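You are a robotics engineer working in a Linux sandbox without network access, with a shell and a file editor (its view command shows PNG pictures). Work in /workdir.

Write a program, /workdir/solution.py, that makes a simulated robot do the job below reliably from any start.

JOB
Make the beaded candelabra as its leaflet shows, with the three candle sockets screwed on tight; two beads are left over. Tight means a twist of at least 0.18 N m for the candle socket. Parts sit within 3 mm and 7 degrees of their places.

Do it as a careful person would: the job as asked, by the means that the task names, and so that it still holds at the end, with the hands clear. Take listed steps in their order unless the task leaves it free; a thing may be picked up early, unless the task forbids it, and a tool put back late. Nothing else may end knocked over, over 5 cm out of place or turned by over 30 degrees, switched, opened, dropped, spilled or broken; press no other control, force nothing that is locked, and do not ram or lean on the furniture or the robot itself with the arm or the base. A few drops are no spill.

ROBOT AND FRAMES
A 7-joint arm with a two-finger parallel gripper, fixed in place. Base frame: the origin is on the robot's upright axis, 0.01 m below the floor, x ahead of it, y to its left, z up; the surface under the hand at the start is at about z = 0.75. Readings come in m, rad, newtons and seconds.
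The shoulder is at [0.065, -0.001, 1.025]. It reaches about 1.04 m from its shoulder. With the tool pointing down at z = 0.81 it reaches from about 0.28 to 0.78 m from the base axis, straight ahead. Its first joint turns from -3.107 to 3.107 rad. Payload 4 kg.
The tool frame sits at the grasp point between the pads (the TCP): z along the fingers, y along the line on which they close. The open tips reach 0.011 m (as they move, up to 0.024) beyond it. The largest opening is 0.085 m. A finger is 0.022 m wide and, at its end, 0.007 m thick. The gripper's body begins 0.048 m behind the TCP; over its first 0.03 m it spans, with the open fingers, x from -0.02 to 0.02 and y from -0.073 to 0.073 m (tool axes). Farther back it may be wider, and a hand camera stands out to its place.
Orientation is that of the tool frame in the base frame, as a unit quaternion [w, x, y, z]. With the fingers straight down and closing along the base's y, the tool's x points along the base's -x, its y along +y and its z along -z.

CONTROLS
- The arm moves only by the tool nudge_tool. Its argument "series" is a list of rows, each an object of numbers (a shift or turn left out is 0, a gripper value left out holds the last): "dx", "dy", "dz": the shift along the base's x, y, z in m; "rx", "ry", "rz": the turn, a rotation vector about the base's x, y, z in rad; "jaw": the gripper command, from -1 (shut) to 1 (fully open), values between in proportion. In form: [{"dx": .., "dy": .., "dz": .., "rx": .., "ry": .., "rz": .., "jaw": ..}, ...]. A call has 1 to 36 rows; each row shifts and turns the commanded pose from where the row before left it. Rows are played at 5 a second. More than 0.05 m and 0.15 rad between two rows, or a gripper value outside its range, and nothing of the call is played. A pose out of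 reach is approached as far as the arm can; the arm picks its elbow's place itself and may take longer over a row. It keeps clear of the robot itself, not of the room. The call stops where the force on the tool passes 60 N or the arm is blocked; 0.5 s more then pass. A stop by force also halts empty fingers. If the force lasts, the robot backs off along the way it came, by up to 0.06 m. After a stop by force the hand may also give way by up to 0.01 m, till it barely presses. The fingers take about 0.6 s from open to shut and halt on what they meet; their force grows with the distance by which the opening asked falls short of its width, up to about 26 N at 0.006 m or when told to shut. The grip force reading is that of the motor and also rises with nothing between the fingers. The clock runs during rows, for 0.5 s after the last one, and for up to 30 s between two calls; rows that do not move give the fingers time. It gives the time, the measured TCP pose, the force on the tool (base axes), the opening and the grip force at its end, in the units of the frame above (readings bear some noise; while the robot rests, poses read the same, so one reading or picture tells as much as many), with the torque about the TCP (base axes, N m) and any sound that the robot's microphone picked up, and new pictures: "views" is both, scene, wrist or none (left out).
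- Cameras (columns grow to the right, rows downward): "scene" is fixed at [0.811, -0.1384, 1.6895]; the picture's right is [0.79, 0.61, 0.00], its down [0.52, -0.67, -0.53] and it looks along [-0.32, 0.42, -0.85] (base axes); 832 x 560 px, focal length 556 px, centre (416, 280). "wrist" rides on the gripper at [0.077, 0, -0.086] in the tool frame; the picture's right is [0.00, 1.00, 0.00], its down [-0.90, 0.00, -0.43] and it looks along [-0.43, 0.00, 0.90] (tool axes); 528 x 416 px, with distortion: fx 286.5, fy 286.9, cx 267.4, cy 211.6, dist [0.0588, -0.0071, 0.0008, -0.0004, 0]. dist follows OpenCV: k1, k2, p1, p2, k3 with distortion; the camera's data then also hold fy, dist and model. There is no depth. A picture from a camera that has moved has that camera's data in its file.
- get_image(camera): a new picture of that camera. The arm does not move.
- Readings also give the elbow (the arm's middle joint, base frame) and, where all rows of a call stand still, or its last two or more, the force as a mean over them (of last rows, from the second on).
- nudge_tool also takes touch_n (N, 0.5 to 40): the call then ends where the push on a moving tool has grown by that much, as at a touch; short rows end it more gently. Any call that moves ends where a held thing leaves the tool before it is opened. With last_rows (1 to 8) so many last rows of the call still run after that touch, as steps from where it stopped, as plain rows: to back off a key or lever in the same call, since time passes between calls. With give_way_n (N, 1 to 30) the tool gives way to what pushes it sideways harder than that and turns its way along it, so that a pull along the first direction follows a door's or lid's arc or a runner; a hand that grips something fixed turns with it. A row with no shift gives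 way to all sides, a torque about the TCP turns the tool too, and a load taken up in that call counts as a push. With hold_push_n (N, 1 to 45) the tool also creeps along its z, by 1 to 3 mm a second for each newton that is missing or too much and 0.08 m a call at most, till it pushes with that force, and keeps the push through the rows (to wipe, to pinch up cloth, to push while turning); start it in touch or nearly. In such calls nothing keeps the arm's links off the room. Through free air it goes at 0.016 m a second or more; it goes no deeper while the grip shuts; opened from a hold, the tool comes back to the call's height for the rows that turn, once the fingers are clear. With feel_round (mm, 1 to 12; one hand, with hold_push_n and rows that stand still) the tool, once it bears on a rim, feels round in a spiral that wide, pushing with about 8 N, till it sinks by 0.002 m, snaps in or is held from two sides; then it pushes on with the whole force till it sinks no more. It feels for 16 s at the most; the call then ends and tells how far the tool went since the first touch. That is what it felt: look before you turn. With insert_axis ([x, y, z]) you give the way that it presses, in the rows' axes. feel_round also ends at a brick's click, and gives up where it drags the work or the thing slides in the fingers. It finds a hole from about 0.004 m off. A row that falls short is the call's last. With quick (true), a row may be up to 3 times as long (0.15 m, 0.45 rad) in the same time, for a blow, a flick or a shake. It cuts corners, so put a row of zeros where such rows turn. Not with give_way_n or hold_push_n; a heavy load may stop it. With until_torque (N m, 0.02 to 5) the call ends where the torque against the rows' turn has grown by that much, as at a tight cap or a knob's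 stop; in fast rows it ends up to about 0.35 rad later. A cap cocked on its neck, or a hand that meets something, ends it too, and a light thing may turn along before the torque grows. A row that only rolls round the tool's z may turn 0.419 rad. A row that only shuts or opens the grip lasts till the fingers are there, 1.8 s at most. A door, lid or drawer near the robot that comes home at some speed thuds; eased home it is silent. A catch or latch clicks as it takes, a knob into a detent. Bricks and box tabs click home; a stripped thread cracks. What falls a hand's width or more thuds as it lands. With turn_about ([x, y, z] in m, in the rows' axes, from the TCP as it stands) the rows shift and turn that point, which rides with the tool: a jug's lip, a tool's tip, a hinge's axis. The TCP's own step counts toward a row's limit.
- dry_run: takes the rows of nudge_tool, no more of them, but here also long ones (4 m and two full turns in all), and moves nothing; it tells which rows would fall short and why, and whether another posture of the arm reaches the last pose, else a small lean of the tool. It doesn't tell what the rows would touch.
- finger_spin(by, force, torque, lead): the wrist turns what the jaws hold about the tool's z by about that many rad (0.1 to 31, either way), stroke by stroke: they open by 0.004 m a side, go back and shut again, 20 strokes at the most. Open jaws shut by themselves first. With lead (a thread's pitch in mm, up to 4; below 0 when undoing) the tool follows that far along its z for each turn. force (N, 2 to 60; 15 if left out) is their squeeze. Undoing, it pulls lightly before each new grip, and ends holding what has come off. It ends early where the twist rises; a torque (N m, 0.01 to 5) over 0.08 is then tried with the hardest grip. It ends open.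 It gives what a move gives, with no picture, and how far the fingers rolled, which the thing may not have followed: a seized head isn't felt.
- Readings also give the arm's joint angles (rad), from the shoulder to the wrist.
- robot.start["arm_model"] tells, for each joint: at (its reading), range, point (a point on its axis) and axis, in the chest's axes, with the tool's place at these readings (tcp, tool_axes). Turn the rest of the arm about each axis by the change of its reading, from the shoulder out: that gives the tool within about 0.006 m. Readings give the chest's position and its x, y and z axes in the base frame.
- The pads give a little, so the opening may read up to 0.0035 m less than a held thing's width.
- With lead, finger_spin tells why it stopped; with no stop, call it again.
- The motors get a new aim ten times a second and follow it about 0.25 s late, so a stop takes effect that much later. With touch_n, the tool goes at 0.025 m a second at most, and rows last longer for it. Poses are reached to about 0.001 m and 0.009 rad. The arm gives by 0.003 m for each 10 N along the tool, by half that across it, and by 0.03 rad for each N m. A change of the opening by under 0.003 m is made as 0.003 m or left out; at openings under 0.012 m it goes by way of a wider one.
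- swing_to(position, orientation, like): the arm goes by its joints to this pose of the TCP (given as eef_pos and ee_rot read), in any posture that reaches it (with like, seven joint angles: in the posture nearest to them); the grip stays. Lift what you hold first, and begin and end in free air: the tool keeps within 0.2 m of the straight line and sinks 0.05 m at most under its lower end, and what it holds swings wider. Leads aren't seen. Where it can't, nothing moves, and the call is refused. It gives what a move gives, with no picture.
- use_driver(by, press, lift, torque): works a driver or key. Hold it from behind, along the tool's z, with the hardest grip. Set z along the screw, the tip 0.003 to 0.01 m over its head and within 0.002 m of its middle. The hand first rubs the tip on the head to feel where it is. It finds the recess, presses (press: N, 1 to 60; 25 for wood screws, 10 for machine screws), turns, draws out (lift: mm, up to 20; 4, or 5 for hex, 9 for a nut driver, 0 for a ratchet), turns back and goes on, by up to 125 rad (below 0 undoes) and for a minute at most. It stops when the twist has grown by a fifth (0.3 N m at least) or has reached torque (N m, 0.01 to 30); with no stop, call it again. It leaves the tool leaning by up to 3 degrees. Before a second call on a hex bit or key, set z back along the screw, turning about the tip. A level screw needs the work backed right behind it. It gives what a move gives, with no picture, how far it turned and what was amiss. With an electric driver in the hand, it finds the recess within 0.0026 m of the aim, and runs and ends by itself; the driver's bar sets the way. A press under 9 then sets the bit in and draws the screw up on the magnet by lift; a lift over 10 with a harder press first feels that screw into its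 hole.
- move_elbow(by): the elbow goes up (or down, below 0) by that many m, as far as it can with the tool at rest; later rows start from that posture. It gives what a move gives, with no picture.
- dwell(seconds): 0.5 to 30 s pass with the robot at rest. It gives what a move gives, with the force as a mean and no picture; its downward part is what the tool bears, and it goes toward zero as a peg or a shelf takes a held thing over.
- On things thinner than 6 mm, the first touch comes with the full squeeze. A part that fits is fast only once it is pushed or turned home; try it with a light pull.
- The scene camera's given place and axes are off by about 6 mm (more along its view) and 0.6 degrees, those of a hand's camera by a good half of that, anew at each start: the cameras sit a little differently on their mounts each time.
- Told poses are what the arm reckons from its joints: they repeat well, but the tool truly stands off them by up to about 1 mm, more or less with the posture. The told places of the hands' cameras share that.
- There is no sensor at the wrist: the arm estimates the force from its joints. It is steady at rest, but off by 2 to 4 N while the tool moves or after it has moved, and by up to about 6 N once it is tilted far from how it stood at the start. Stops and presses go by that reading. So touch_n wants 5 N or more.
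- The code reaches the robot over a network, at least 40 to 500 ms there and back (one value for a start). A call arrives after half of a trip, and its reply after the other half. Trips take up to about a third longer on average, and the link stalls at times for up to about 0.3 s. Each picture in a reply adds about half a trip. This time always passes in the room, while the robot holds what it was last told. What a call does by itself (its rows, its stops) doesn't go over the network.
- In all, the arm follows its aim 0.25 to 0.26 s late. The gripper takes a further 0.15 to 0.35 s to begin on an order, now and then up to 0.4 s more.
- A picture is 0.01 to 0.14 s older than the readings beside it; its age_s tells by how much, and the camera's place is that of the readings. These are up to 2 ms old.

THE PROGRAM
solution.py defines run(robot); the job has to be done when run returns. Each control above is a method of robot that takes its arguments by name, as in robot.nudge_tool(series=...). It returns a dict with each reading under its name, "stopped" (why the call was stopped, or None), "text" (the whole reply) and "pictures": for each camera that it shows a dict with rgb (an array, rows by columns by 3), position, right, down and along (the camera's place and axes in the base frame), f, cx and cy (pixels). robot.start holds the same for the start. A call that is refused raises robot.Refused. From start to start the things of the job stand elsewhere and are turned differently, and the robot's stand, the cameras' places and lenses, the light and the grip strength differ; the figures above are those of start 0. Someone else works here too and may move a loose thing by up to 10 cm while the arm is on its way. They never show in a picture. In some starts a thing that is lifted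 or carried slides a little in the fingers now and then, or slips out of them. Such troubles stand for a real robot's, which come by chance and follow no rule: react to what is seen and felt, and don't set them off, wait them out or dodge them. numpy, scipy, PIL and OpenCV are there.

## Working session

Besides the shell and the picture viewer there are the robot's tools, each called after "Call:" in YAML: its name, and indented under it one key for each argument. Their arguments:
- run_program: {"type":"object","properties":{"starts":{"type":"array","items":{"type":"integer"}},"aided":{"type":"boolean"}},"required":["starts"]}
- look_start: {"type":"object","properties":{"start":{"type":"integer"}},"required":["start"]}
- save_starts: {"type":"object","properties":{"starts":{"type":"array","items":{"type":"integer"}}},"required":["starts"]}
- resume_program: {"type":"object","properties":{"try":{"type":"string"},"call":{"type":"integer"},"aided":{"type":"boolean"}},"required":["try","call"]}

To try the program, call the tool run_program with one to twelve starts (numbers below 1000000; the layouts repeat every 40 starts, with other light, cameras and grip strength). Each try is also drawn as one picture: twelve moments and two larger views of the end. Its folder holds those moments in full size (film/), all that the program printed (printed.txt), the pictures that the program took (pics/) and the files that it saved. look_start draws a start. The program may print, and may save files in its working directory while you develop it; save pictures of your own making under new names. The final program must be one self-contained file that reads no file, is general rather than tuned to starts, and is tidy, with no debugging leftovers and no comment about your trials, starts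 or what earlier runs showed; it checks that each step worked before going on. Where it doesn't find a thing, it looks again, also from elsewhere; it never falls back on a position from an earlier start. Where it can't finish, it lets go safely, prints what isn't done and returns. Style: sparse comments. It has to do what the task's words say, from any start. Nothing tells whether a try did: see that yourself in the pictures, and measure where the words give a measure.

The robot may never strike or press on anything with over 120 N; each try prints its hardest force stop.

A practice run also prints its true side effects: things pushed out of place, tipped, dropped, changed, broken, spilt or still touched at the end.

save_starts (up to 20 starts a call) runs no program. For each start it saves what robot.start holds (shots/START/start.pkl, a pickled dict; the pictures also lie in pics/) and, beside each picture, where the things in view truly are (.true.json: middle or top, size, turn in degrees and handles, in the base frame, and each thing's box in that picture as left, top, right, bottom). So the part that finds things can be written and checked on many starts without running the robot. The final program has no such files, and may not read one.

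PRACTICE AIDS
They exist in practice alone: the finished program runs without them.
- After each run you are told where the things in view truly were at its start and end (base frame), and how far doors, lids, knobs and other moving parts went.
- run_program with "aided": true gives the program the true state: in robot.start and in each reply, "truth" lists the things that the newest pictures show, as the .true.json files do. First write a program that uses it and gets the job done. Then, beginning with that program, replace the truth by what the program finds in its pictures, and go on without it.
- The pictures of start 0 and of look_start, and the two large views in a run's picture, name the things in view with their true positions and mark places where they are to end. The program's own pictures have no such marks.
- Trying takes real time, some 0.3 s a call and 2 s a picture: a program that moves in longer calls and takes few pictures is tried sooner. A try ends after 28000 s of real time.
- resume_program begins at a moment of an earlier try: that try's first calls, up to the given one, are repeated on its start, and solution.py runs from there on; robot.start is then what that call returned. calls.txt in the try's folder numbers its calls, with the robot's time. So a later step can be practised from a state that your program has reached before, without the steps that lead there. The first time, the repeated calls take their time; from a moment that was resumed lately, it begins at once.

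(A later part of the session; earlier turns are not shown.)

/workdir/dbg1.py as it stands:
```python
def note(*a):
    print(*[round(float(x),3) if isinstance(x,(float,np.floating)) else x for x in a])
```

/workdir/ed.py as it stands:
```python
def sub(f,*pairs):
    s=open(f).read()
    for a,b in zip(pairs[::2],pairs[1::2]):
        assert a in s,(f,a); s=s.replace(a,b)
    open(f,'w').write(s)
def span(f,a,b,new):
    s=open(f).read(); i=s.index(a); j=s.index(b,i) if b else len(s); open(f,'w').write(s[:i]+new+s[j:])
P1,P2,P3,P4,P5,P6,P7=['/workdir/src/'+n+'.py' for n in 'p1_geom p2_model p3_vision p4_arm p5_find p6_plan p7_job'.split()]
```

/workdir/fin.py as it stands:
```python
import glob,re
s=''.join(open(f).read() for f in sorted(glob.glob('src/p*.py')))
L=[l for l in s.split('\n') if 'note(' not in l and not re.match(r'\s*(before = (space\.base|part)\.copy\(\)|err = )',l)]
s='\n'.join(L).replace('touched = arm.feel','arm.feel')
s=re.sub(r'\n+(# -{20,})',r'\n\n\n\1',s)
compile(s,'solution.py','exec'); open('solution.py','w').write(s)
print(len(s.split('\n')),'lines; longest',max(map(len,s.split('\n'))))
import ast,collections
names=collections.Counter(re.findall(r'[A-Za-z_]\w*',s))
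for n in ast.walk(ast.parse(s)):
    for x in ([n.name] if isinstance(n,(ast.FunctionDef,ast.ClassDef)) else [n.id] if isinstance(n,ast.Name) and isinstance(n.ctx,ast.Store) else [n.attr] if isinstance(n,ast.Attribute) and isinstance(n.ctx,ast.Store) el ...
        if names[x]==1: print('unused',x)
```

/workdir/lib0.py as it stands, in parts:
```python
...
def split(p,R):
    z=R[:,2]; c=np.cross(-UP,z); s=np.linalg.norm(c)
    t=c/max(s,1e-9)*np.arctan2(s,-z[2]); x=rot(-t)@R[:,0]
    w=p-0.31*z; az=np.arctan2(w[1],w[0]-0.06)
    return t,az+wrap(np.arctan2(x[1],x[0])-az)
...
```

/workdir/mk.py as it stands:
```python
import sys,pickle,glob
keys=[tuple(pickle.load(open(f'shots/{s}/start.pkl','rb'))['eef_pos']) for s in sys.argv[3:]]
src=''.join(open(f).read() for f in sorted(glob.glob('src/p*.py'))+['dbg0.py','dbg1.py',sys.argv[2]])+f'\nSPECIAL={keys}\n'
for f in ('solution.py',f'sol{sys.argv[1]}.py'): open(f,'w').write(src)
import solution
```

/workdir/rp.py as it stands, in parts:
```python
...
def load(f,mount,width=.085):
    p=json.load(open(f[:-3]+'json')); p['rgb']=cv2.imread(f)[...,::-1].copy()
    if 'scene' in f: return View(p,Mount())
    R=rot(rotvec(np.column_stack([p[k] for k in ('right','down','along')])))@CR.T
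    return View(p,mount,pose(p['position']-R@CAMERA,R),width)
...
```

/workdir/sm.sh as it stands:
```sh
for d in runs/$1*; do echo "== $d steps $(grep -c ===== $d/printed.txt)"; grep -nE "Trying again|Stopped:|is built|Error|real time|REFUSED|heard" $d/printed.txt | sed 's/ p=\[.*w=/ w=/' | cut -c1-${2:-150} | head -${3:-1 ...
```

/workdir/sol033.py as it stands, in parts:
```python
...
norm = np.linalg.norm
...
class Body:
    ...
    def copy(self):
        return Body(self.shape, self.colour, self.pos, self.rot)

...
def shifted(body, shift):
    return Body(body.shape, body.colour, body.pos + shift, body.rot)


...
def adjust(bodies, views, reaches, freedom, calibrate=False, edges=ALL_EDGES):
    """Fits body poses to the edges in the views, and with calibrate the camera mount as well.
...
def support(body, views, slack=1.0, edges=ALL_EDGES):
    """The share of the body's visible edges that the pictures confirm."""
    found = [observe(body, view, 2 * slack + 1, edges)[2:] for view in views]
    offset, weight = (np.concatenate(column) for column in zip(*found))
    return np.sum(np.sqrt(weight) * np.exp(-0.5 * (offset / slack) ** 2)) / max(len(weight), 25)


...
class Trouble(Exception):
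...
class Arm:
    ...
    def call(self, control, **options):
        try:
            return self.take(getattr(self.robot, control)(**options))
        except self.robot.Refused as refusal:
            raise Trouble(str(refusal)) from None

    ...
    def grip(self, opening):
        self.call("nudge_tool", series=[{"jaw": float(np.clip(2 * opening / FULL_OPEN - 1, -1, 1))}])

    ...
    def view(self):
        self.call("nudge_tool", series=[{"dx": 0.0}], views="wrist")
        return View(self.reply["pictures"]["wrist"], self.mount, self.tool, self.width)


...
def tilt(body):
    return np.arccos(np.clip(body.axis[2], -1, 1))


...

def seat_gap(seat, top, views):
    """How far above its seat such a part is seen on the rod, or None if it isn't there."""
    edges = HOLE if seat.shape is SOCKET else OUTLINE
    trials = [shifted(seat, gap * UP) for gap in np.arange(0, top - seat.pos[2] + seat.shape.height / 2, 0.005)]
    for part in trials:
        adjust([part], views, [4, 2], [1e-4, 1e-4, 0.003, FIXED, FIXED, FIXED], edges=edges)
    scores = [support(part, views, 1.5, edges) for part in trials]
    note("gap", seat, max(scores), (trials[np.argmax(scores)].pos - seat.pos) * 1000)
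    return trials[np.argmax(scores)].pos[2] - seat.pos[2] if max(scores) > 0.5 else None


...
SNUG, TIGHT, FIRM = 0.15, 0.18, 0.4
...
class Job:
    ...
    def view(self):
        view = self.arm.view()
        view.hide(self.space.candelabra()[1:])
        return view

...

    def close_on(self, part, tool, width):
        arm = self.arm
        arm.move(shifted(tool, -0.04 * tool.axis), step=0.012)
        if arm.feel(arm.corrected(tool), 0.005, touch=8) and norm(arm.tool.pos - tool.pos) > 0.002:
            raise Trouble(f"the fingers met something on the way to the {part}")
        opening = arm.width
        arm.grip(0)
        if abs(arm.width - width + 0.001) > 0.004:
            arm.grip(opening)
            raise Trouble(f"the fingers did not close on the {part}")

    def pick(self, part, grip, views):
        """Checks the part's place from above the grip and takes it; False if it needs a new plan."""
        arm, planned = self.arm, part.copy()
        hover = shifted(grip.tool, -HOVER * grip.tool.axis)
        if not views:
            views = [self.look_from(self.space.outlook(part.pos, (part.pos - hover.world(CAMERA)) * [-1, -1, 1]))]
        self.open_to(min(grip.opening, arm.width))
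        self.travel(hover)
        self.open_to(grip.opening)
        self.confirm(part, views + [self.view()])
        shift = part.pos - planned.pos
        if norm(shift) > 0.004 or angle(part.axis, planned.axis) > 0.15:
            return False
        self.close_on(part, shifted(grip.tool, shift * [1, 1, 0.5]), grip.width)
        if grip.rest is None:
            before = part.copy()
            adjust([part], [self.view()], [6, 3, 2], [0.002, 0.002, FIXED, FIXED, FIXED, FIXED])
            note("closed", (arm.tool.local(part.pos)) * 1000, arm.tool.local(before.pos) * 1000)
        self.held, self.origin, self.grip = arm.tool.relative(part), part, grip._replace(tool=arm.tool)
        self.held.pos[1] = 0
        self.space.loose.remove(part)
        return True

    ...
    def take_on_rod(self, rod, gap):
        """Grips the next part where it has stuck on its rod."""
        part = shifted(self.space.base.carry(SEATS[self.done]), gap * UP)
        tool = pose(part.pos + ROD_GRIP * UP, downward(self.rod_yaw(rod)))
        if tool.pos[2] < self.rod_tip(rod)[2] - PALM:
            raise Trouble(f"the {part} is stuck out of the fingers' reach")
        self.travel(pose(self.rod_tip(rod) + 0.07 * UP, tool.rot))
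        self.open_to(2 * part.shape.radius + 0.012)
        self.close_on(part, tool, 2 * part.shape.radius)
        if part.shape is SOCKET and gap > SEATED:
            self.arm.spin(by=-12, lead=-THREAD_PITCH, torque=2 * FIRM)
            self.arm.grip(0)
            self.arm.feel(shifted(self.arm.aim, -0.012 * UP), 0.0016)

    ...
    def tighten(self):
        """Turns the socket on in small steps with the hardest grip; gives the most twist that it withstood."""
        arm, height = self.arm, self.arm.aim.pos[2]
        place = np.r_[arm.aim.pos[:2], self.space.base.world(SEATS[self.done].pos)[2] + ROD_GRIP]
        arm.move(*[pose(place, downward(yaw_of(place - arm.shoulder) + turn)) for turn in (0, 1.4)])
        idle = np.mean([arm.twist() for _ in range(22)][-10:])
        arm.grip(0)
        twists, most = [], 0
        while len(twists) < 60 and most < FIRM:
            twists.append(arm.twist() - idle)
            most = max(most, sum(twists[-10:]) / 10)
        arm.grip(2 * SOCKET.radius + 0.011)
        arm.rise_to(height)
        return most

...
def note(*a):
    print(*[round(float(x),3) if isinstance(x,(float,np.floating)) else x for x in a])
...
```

View /workdir/v/a.png

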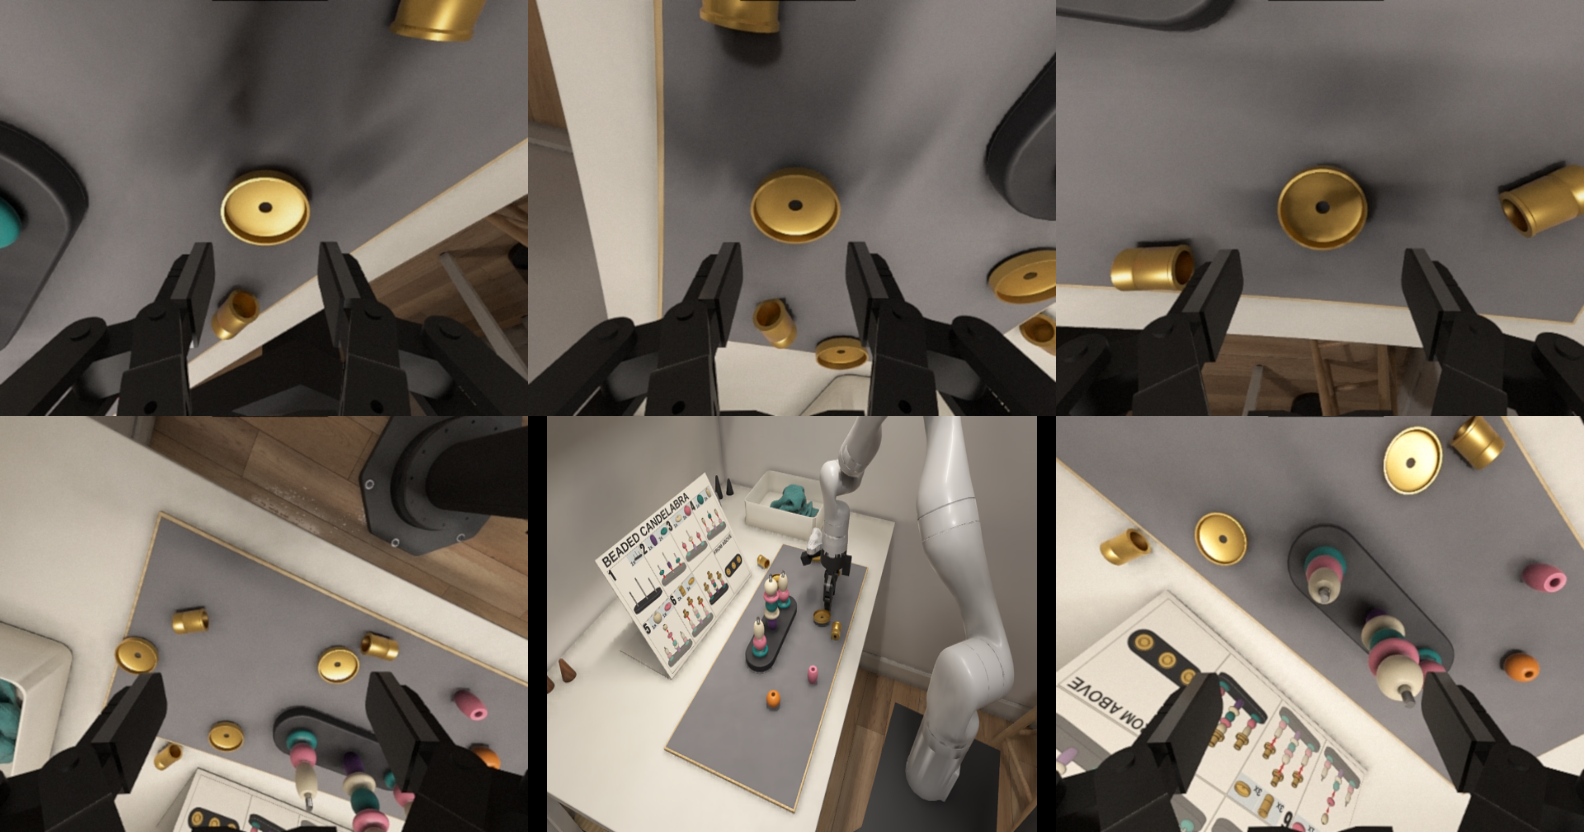

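```bash
cd /workdir && grep -hE "^  #[0-9]+ nudge 1  " runs/02[4-9]*/printed.txt runs/033*/printed.txt | sed -E 's/.* w=[-0-9.]+ //; s/real=.*//' | sort | uniq -c | sort -rn | head; cp -r src src_v5; cat > e41.py <<'EOF'
from ed import *
sub(P4,'''        self.call("nudge_tool", series=[{"jaw"''','''        return self.call("nudge_tool", series=[{"jaw"''')
sub(P5,'''def seat_gap(''','''def in_place(part, view):
    """Whether a close view shows the part's edges where they are expected."""
    seen = part.copy()
    adjust([seen], [view], [6, 3, 2], [0.001, 0.001, 0.001, 0.03, 0.03, 0.03])
    note("between", part, norm(seen.pos - part.pos) * 1000, support(seen, [view], 1.5), round(tilt(part), 2))
    return norm(seen.pos - part.pos) < 0.006 and support(seen, [view], 1.5) > 0.3


def seat_gap(''')
sub(P7,'''    def close_on(self, part, tool, width):
''','''    def reach_for(self, part, tool):
''','''        opening = arm.width
        arm.grip(0)
        if abs(arm.width - width + 0.001) > 0.004:
''','''
    def close_on(self, part, width):
        arm, opening = self.arm, self.arm.width
        if arm.grip(0) or abs(arm.width - width + 0.001) > 0.004:
''','''        self.close_on(part, shifted(grip.tool, shift * [1, 1, 0.5]), grip.width)
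''','''        self.reach_for(part, shifted(grip.tool, shift * [1, 1, 0.5]))
        if self.attempt < 3 and not in_place(part, self.arm.view()):
            raise Trouble(f"the {part} is not between the fingers")
        self.close_on(part, grip.width)
''','''        self.close_on(part, tool, 2 * part.shape.radius)
''','''        self.reach_for(part, tool)
        self.close_on(part, 2 * part.shape.radius)
''','''        while len(twists) < 60 and most < FIRM:
''','''        while len(twists) < 60 and most < FIRM and not arm.reply["stopped"]:
''')
EOF
python e41.py && python mk.py 036 exp4.py && diff -r src_v5 src | grep -c '^[<>]'; uptime; ps aux --sort=-%cpu | head -4 | cut -c1-160
```

```text
   7204   
29
 21:20:23 up 22:42,  0 users,  load average: 0.02, 0.01, 0.00
USER       PID %CPU %MEM    VSZ   RSS TTY      STAT START   TIME COMMAND
root        51  0.6  0.0      0     0 ?        S    Jan03   9:27 [kswapd0]
root         1  0.4  0.3  66300 13916 ?        S<Ll Jan03   5:28 /process_api --firecracker-init --addr 0.0.0.0:2024 --max-ws-buffer-size 32768 --block-local-co
```

Call:
run_program:
  starts: [4029,4070,4111,4152]
  aided: false

```text
start 4029: the program ran to its end; ended at 2646 s after 1577 calls; force stops 0; side effects: none; picture: runs/036_start4029/film.png
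truly, at the start (base frame, m): teal saucer bead middle [0.388, 0.533, 0.756], turned 16.0 degrees; pink ball bead middle [0.544, 0.458, 0.763], turned -48.0 degrees; cream barrel bead middle [0.271, 0.413, 0.766], turned -48.0 degrees; drip pan middle [0.892, 0.157, 0.751], turned 165.0 degrees; purple barrel bead middle [0.335, 0.481, 0.766], turned -10.0 degrees; cream saucer bead middle [0.319, 0.358, 0.756], turned -48.0 degrees; teal ball bead middle [0.493, 0.512, 0.763], turned -48.0 degrees; pink saucer bead middle [0.436, 0.464, 0.756], turned -48.0 degrees; cream ball bead middle [0.504, 0.401, 0.763], turned 49.0 degrees; drip pan middle [0.91, 0.055, 0.753], turned 164.0 degrees; teal saucer bead middle [0.353, 0.415, 0.756], turned -148.0 degrees; pink ball bead middle [0.441, 0.569, 0.763], turned -48.0 degrees; cream barrel bead middle [0.373, 0.277, 0.766], turned -51.0 degrees; drip pan middle [0.538, 0.108, 0.753], turned 113.0 degrees; candle socket middle [0.624, 0.075, 0.761], turned 16.0 degrees; candle socket middle [0.76, 0.1, 0.761], turned -41.0 degrees
truly, at the end (base frame, m): teal saucer bead middle [0.67, 0.21, 0.778], turned -1.0 degrees; pink ball bead middle [0.558, 0.339, 0.802], turned -146.0 degrees; cream barrel bead middle [0.669, 0.21, 0.837], turned 174.0 degrees; drip pan middle [0.669, 0.21, 0.862], turned -154.0 degrees; purple barrel bead middle [0.613, 0.274, 0.788], turned -15.0 degrees; cream saucer bead middle [0.614, 0.274, 0.816], turned -157.0 degrees; teal ball bead middle [0.613, 0.274, 0.84], turned -146.0 degrees; pink saucer bead middle [0.613, 0.274, 0.865], turned -6.0 degrees; cream ball bead middle [0.613, 0.274, 0.889], turned 57.0 degrees; drip pan middle [0.613, 0.275, 0.911], turned -74.0 degrees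; teal saucer bead middle [0.558, 0.339, 0.778], turned 109.0 degrees; pink ball bead middle [0.669, 0.21, 0.802], turned -45.0 degrees; cream barrel bead middle [0.558, 0.338, 0.837], turned -42.0 degrees; drip pan middle [0.558, 0.338, 0.862], turned 36.0 degrees; candle socket middle [0.558, 0.339, 0.88], turned -133.0 degrees; candle socket middle [0.669, 0.21, 0.88], turned -180.0 degrees

start 4070: the program ran to its end; ended at 2281 s after 1328 calls; force stops 0; side effects: none; picture: runs/036_start4070/film.png
truly, at the start (base frame, m): teal saucer bead middle [0.33, 0.552, 0.754], turned -45.0 degrees; pink ball bead middle [0.485, 0.476, 0.762], turned -40.0 degrees; cream barrel bead middle [0.222, 0.441, 0.765], turned -45.0 degrees; drip pan middle [0.842, 0.226, 0.75], turned 148.0 degrees; purple barrel bead middle [0.273, 0.539, 0.765], turned -132.0 degrees; cream saucer bead middle [0.273, 0.389, 0.754], turned -45.0 degrees; teal ball bead middle [0.439, 0.551, 0.762], turned -45.0 degrees; pink saucer bead middle [0.384, 0.5, 0.754], turned -45.0 degrees; cream ball bead middle [0.438, 0.444, 0.762], turned -45.0 degrees; drip pan middle [0.704, -0.017, 0.752], turned -127.0 degrees; teal saucer bead middle [0.329, 0.442, 0.754], turned -45.0 degrees; pink ball bead middle [0.345, 0.613, 0.762], turned 142.0 degrees; cream barrel bead middle [0.327, 0.327, 0.765], turned 83.0 degrees; drip pan middle [0.499, 0.124, 0.752], turned 81.0 degrees; candle socket middle [0.726, 0.293, 0.76], turned -98.0 degrees; candle socket middle [0.719, 0.154, 0.76], turned -22.0 degrees
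truly, at the end (base frame, m): teal saucer bead middle [0.63, 0.259, 0.776], turned -162.0 degrees; pink ball bead middle [0.51, 0.381, 0.801], turned -39.0 degrees; cream barrel bead middle [0.63, 0.259, 0.836], turned -179.0 degrees; drip pan middle [0.57, 0.32, 0.91], turned -144.0 degrees; purple barrel bead middle [0.571, 0.32, 0.787], turned -153.0 degrees; cream saucer bead middle [0.57, 0.32, 0.814], turned -167.0 degrees; teal ball bead middle [0.57, 0.32, 0.839], turned -44.0 degrees; pink saucer bead middle [0.57, 0.319, 0.863], turned -160.0 degrees; cream ball bead middle [0.57, 0.32, 0.888], turned -47.0 degrees; drip pan middle [0.63, 0.259, 0.861], turned 168.0 degrees; teal saucer bead middle [0.51, 0.38, 0.776], turned -38.0 degrees; pink ball bead middle [0.63, 0.259, 0.801], turned 21.0 degrees; cream barrel bead middle [0.51, 0.38, 0.836], turned -34.0 degrees; drip pan middle [0.51, 0.38, 0.861], turned 114.0 degrees; candle socket middle [0.511, 0.38, 0.878], turned -47.0 degrees; candle socket middle [0.63, 0.259, 0.878], turned -35.0 degrees

start 4111: the program ran to its end; ended at 1711 s after 762 calls; force stops 0; side effects: none; picture: runs/036_start4111/film.png
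truly, at the start (base frame, m): teal saucer bead middle [0.304, 0.477, 0.767], turned -49.0 degrees; pink ball bead middle [0.446, 0.373, 0.774], turned 45.0 degrees; cream barrel bead middle [0.178, 0.393, 0.777], turned 60.0 degrees; drip pan middle [0.806, 0.105, 0.76], turned -94.0 degrees; purple barrel bead middle [0.229, 0.441, 0.777], turned -82.0 degrees; cream saucer bead middle [0.229, 0.301, 0.767], turned 122.0 degrees; teal ball bead middle [0.413, 0.468, 0.774], turned -49.0 degrees; pink saucer bead middle [0.354, 0.422, 0.767], turned -49.0 degrees; cream ball bead middle [0.384, 0.357, 0.774], turned 177.0 degrees; drip pan middle [0.683, -0.044, 0.764], turned 43.0 degrees; teal saucer bead middle [0.295, 0.368, 0.767], turned -49.0 degrees; pink ball bead middle [0.343, 0.549, 0.774], turned -116.0 degrees; cream barrel bead middle [0.298, 0.26, 0.777], turned -165.0 degrees; drip pan middle [0.411, 0.124, 0.764], turned 46.0 degrees; candle socket middle [0.628, 0.01, 0.772], turned 45.0 degrees; candle socket middle [0.554, -0.026, 0.777], turned 131.0 degrees
truly, at the end (base frame, m): teal saucer bead middle [0.582, 0.163, 0.789], turned -65.0 degrees; pink ball bead middle [0.471, 0.292, 0.813], turned 63.0 degrees; cream barrel bead middle [0.581, 0.163, 0.848], turned 39.0 degrees; drip pan middle [0.527, 0.227, 0.922], turned -149.0 degrees; purple barrel bead middle [0.527, 0.227, 0.799], turned -115.0 degrees; cream saucer bead middle [0.527, 0.227, 0.827], turned -14.0 degrees; teal ball bead middle [0.526, 0.227, 0.851], turned -161.0 degrees; pink saucer bead middle [0.526, 0.228, 0.876], turned -173.0 degrees; cream ball bead middle [0.526, 0.228, 0.9], turned 167.0 degrees; drip pan middle [0.581, 0.163, 0.873], turned 99.0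 degrees; teal saucer bead middle [0.471, 0.292, 0.789], turned -169.0 degrees; pink ball bead middle [0.581, 0.163, 0.813], turned -125.0 degrees; cream barrel bead middle [0.471, 0.293, 0.848], turned 82.0 degrees; drip pan middle [0.471, 0.292, 0.873], turned 78.0 degrees; candle socket middle [0.526, 0.227, 0.939], turned -151.0 degrees; candle socket middle [0.471, 0.292, 0.891], turned 61.0 degrees

start 4152: the program ran to its end; ended at 1638 s after 764 calls; force stops 0; side effects: none; picture: runs/036_start4152/film.png
truly, at the start (base frame, m): teal saucer bead middle [0.257, 0.514, 0.752], turned -51.0 degrees; pink ball bead middle [0.414, 0.445, 0.76], turned -51.0 degrees; cream barrel bead middle [0.084, 0.448, 0.747], turned -4.0 degrees; drip pan middle [0.605, 0.08, 0.75], turned -121.0 degrees; purple barrel bead middle [0.198, 0.465, 0.763], turned -51.0 degrees; cream saucer bead middle [0.154, 0.38, 0.752], turned -135.0 degrees; teal ball bead middle [0.365, 0.501, 0.76], turned -51.0 degrees; pink saucer bead middle [0.311, 0.468, 0.752], turned -159.0 degrees; cream ball bead middle [0.353, 0.396, 0.76], turned -51.0 degrees; drip pan middle [0.731, -0.002, 0.75], turned 100.0 degrees; teal saucer bead middle [0.244, 0.404, 0.752], turned -51.0 degrees; pink ball bead middle [0.293, 0.558, 0.76], turned 38.0 degrees; cream barrel bead middle [0.234, 0.276, 0.763], turned 170.0 degrees; drip pan middle [0.365, 0.093, 0.75], turned 70.0 degrees; candle socket middle [0.569, 0.307, 0.757], turned -46.0 degrees; candle socket middle [0.554, 0.022, 0.757], turned -115.0 degrees
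truly, at the end (base frame, m): teal saucer bead middle [0.527, 0.192, 0.774], turned -84.0 degrees; pink ball bead middle [0.42, 0.324, 0.799], turned 44.0 degrees; cream barrel bead middle [0.527, 0.192, 0.833], turned 68.0 degrees; drip pan middle [0.527, 0.191, 0.858], turned 171.0 degrees; purple barrel bead middle [0.473, 0.257, 0.785], turned -78.0 degrees; cream saucer bead middle [0.473, 0.257, 0.812], turned 94.0 degrees; teal ball bead middle [0.473, 0.258, 0.837], turned -71.0 degrees; pink saucer bead middle [0.473, 0.257, 0.861], turned -171.0 degrees; cream ball bead middle [0.472, 0.257, 0.885], turned -167.0 degrees; drip pan middle [0.473, 0.257, 0.907], turned 157.0 degrees; teal saucer bead middle [0.42, 0.324, 0.774], turned 21.0 degrees; pink ball bead middle [0.527, 0.191, 0.799], turned -95.0 degrees; cream barrel bead middle [0.419, 0.323, 0.833], turned -121.0 degrees; drip pan middle [0.419, 0.324, 0.858], turned -72.0 degrees; candle socket middle [0.419, 0.323, 0.876], turned 60.0 degrees; candle socket middle [0.527, 0.192, 0.876], turned -147.0 degrees
```

```bash
cd /workdir && python fin.py; sh sm.sh 036 200; grep -H "^between" runs/036*/printed.txt | sed 's/runs.036_start//; s/.printed.txt:between//; s/drip pan/pan/' > o1.txt; wc -l o1.txt; echo lowest support; sort -k5 -n o1.txt | head -12; echo largest shift; sort -k4 -rn o1.txt | head -6
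```

```text
1589 lines; longest 120
unused run
unused __str__
== runs/036_start4029 steps 17
105:Trying again: the teal saucer is no longer where it was
427:Trying again: stopped in row 5: the held thing left the tool; the commanded pose is now the measured one
1027:Trying again: the gold socket has slid in the fingers
1809:The candelabra is built.
1812:real time 6140
== runs/036_start4070 steps 17
128:Trying again: the teal saucer is no longer where it was
1540:The candelabra is built.
1543:real time 5147
== runs/036_start4111 steps 17
170:Trying again: the cream saucer is not between the fingers
959:The candelabra is built.
962:real time 2877
== runs/036_start4152 steps 17
318:Trying again: the cream barrel is no longer where it was
964:The candelabra is built.
967:real time 2713
95 o1.txt
lowest support
4111 cream saucer 1.859 0.066 0.0
4152 cream barrel 0.469 0.562 1.51
4070 purple barrel 0.268 0.628 0.0
4029 cream barrel 0.516 0.752 0.0
4029 purple barrel 0.42 0.759 0.0
4111 purple barrel 0.483 0.769 0.0
4029 cream ball 0.57 0.773 0.0
4070 cream ball 0.461 0.776 0.0
4070 cream barrel 1.387 0.785 0.0
4111 teal ball 0.354 0.787 0.0
4152 purple barrel 0.349 0.799 0.0
4152 cream ball 0.426 0.809 0.0
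largest shift
4111 cream saucer 1.859 0.066 0.0
4152 gold socket 1.437 0.871 1.56
4111 gold socket 1.398 0.936 1.56
4070 cream barrel 1.387 0.785 0.0
4111 gold socket 1.277 0.87 1.56
4070 cream barrel 1.207 0.845 0.0
```

```bash
cd /workdir && sed -n 164,170p runs/036_start4111/printed.txt | cut -c1-150; python - <<'EOF'
import pickle,re,cv2,numpy as np
L=open('runs/036_start4111/printed.txt').read().split('\n')[:170]
N=[int(re.match(r'\s+#(\d+)',l)[1]) for l in L if "'views'" in l][-2:]
log=pickle.load(open('runs/036_start4111/log.pkl','rb'))
cv2.imwrite('v/a.png',np.hstack([np.array(log[n][2]['pictures']['wrist']['rgb'],np.uint8)[...,::-1] for n in N]))
EOF
cp solution.py final_c.py; grep -c "note(\|Spy\|pickle\|open(" solution.py; df -h /workdir | tail -1
```

```text
  #126 nudge 1 {'views': 'wrist'} t=257.4 p=[0.2288, 0.3017, 0.8415] F=[-0.5, -1.8, 1.1] w=0.0601   real=1.5
confirm cream saucer [0.352 0.235 0.424] [ 0. -0.  1.] [0.99, 0.98]
  #127 nudge 2  t=258.6 p=[0.2287, 0.302, 0.8215] F=[-0.4, -1.0, 1.1] w=0.0601   real=2.4
  #128 nudge 8 {'touch_n': 8} t=260.9 p=[0.23, 0.3022, 0.7823] F=[0.2, -1.1, 0.4] w=0.0601   real=1.9
  #129 nudge 1 {'views': 'wrist'} t=261.8 p=[0.2302, 0.3023, 0.7826] F=[0.2, -1.3, 0.6] w=0.0601   real=1.0
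between cream saucer 1.859 0.066 0.0
Trying again: the cream saucer is not between the fingers
0
/dev/vda        252G   14G   68G  18% /
```

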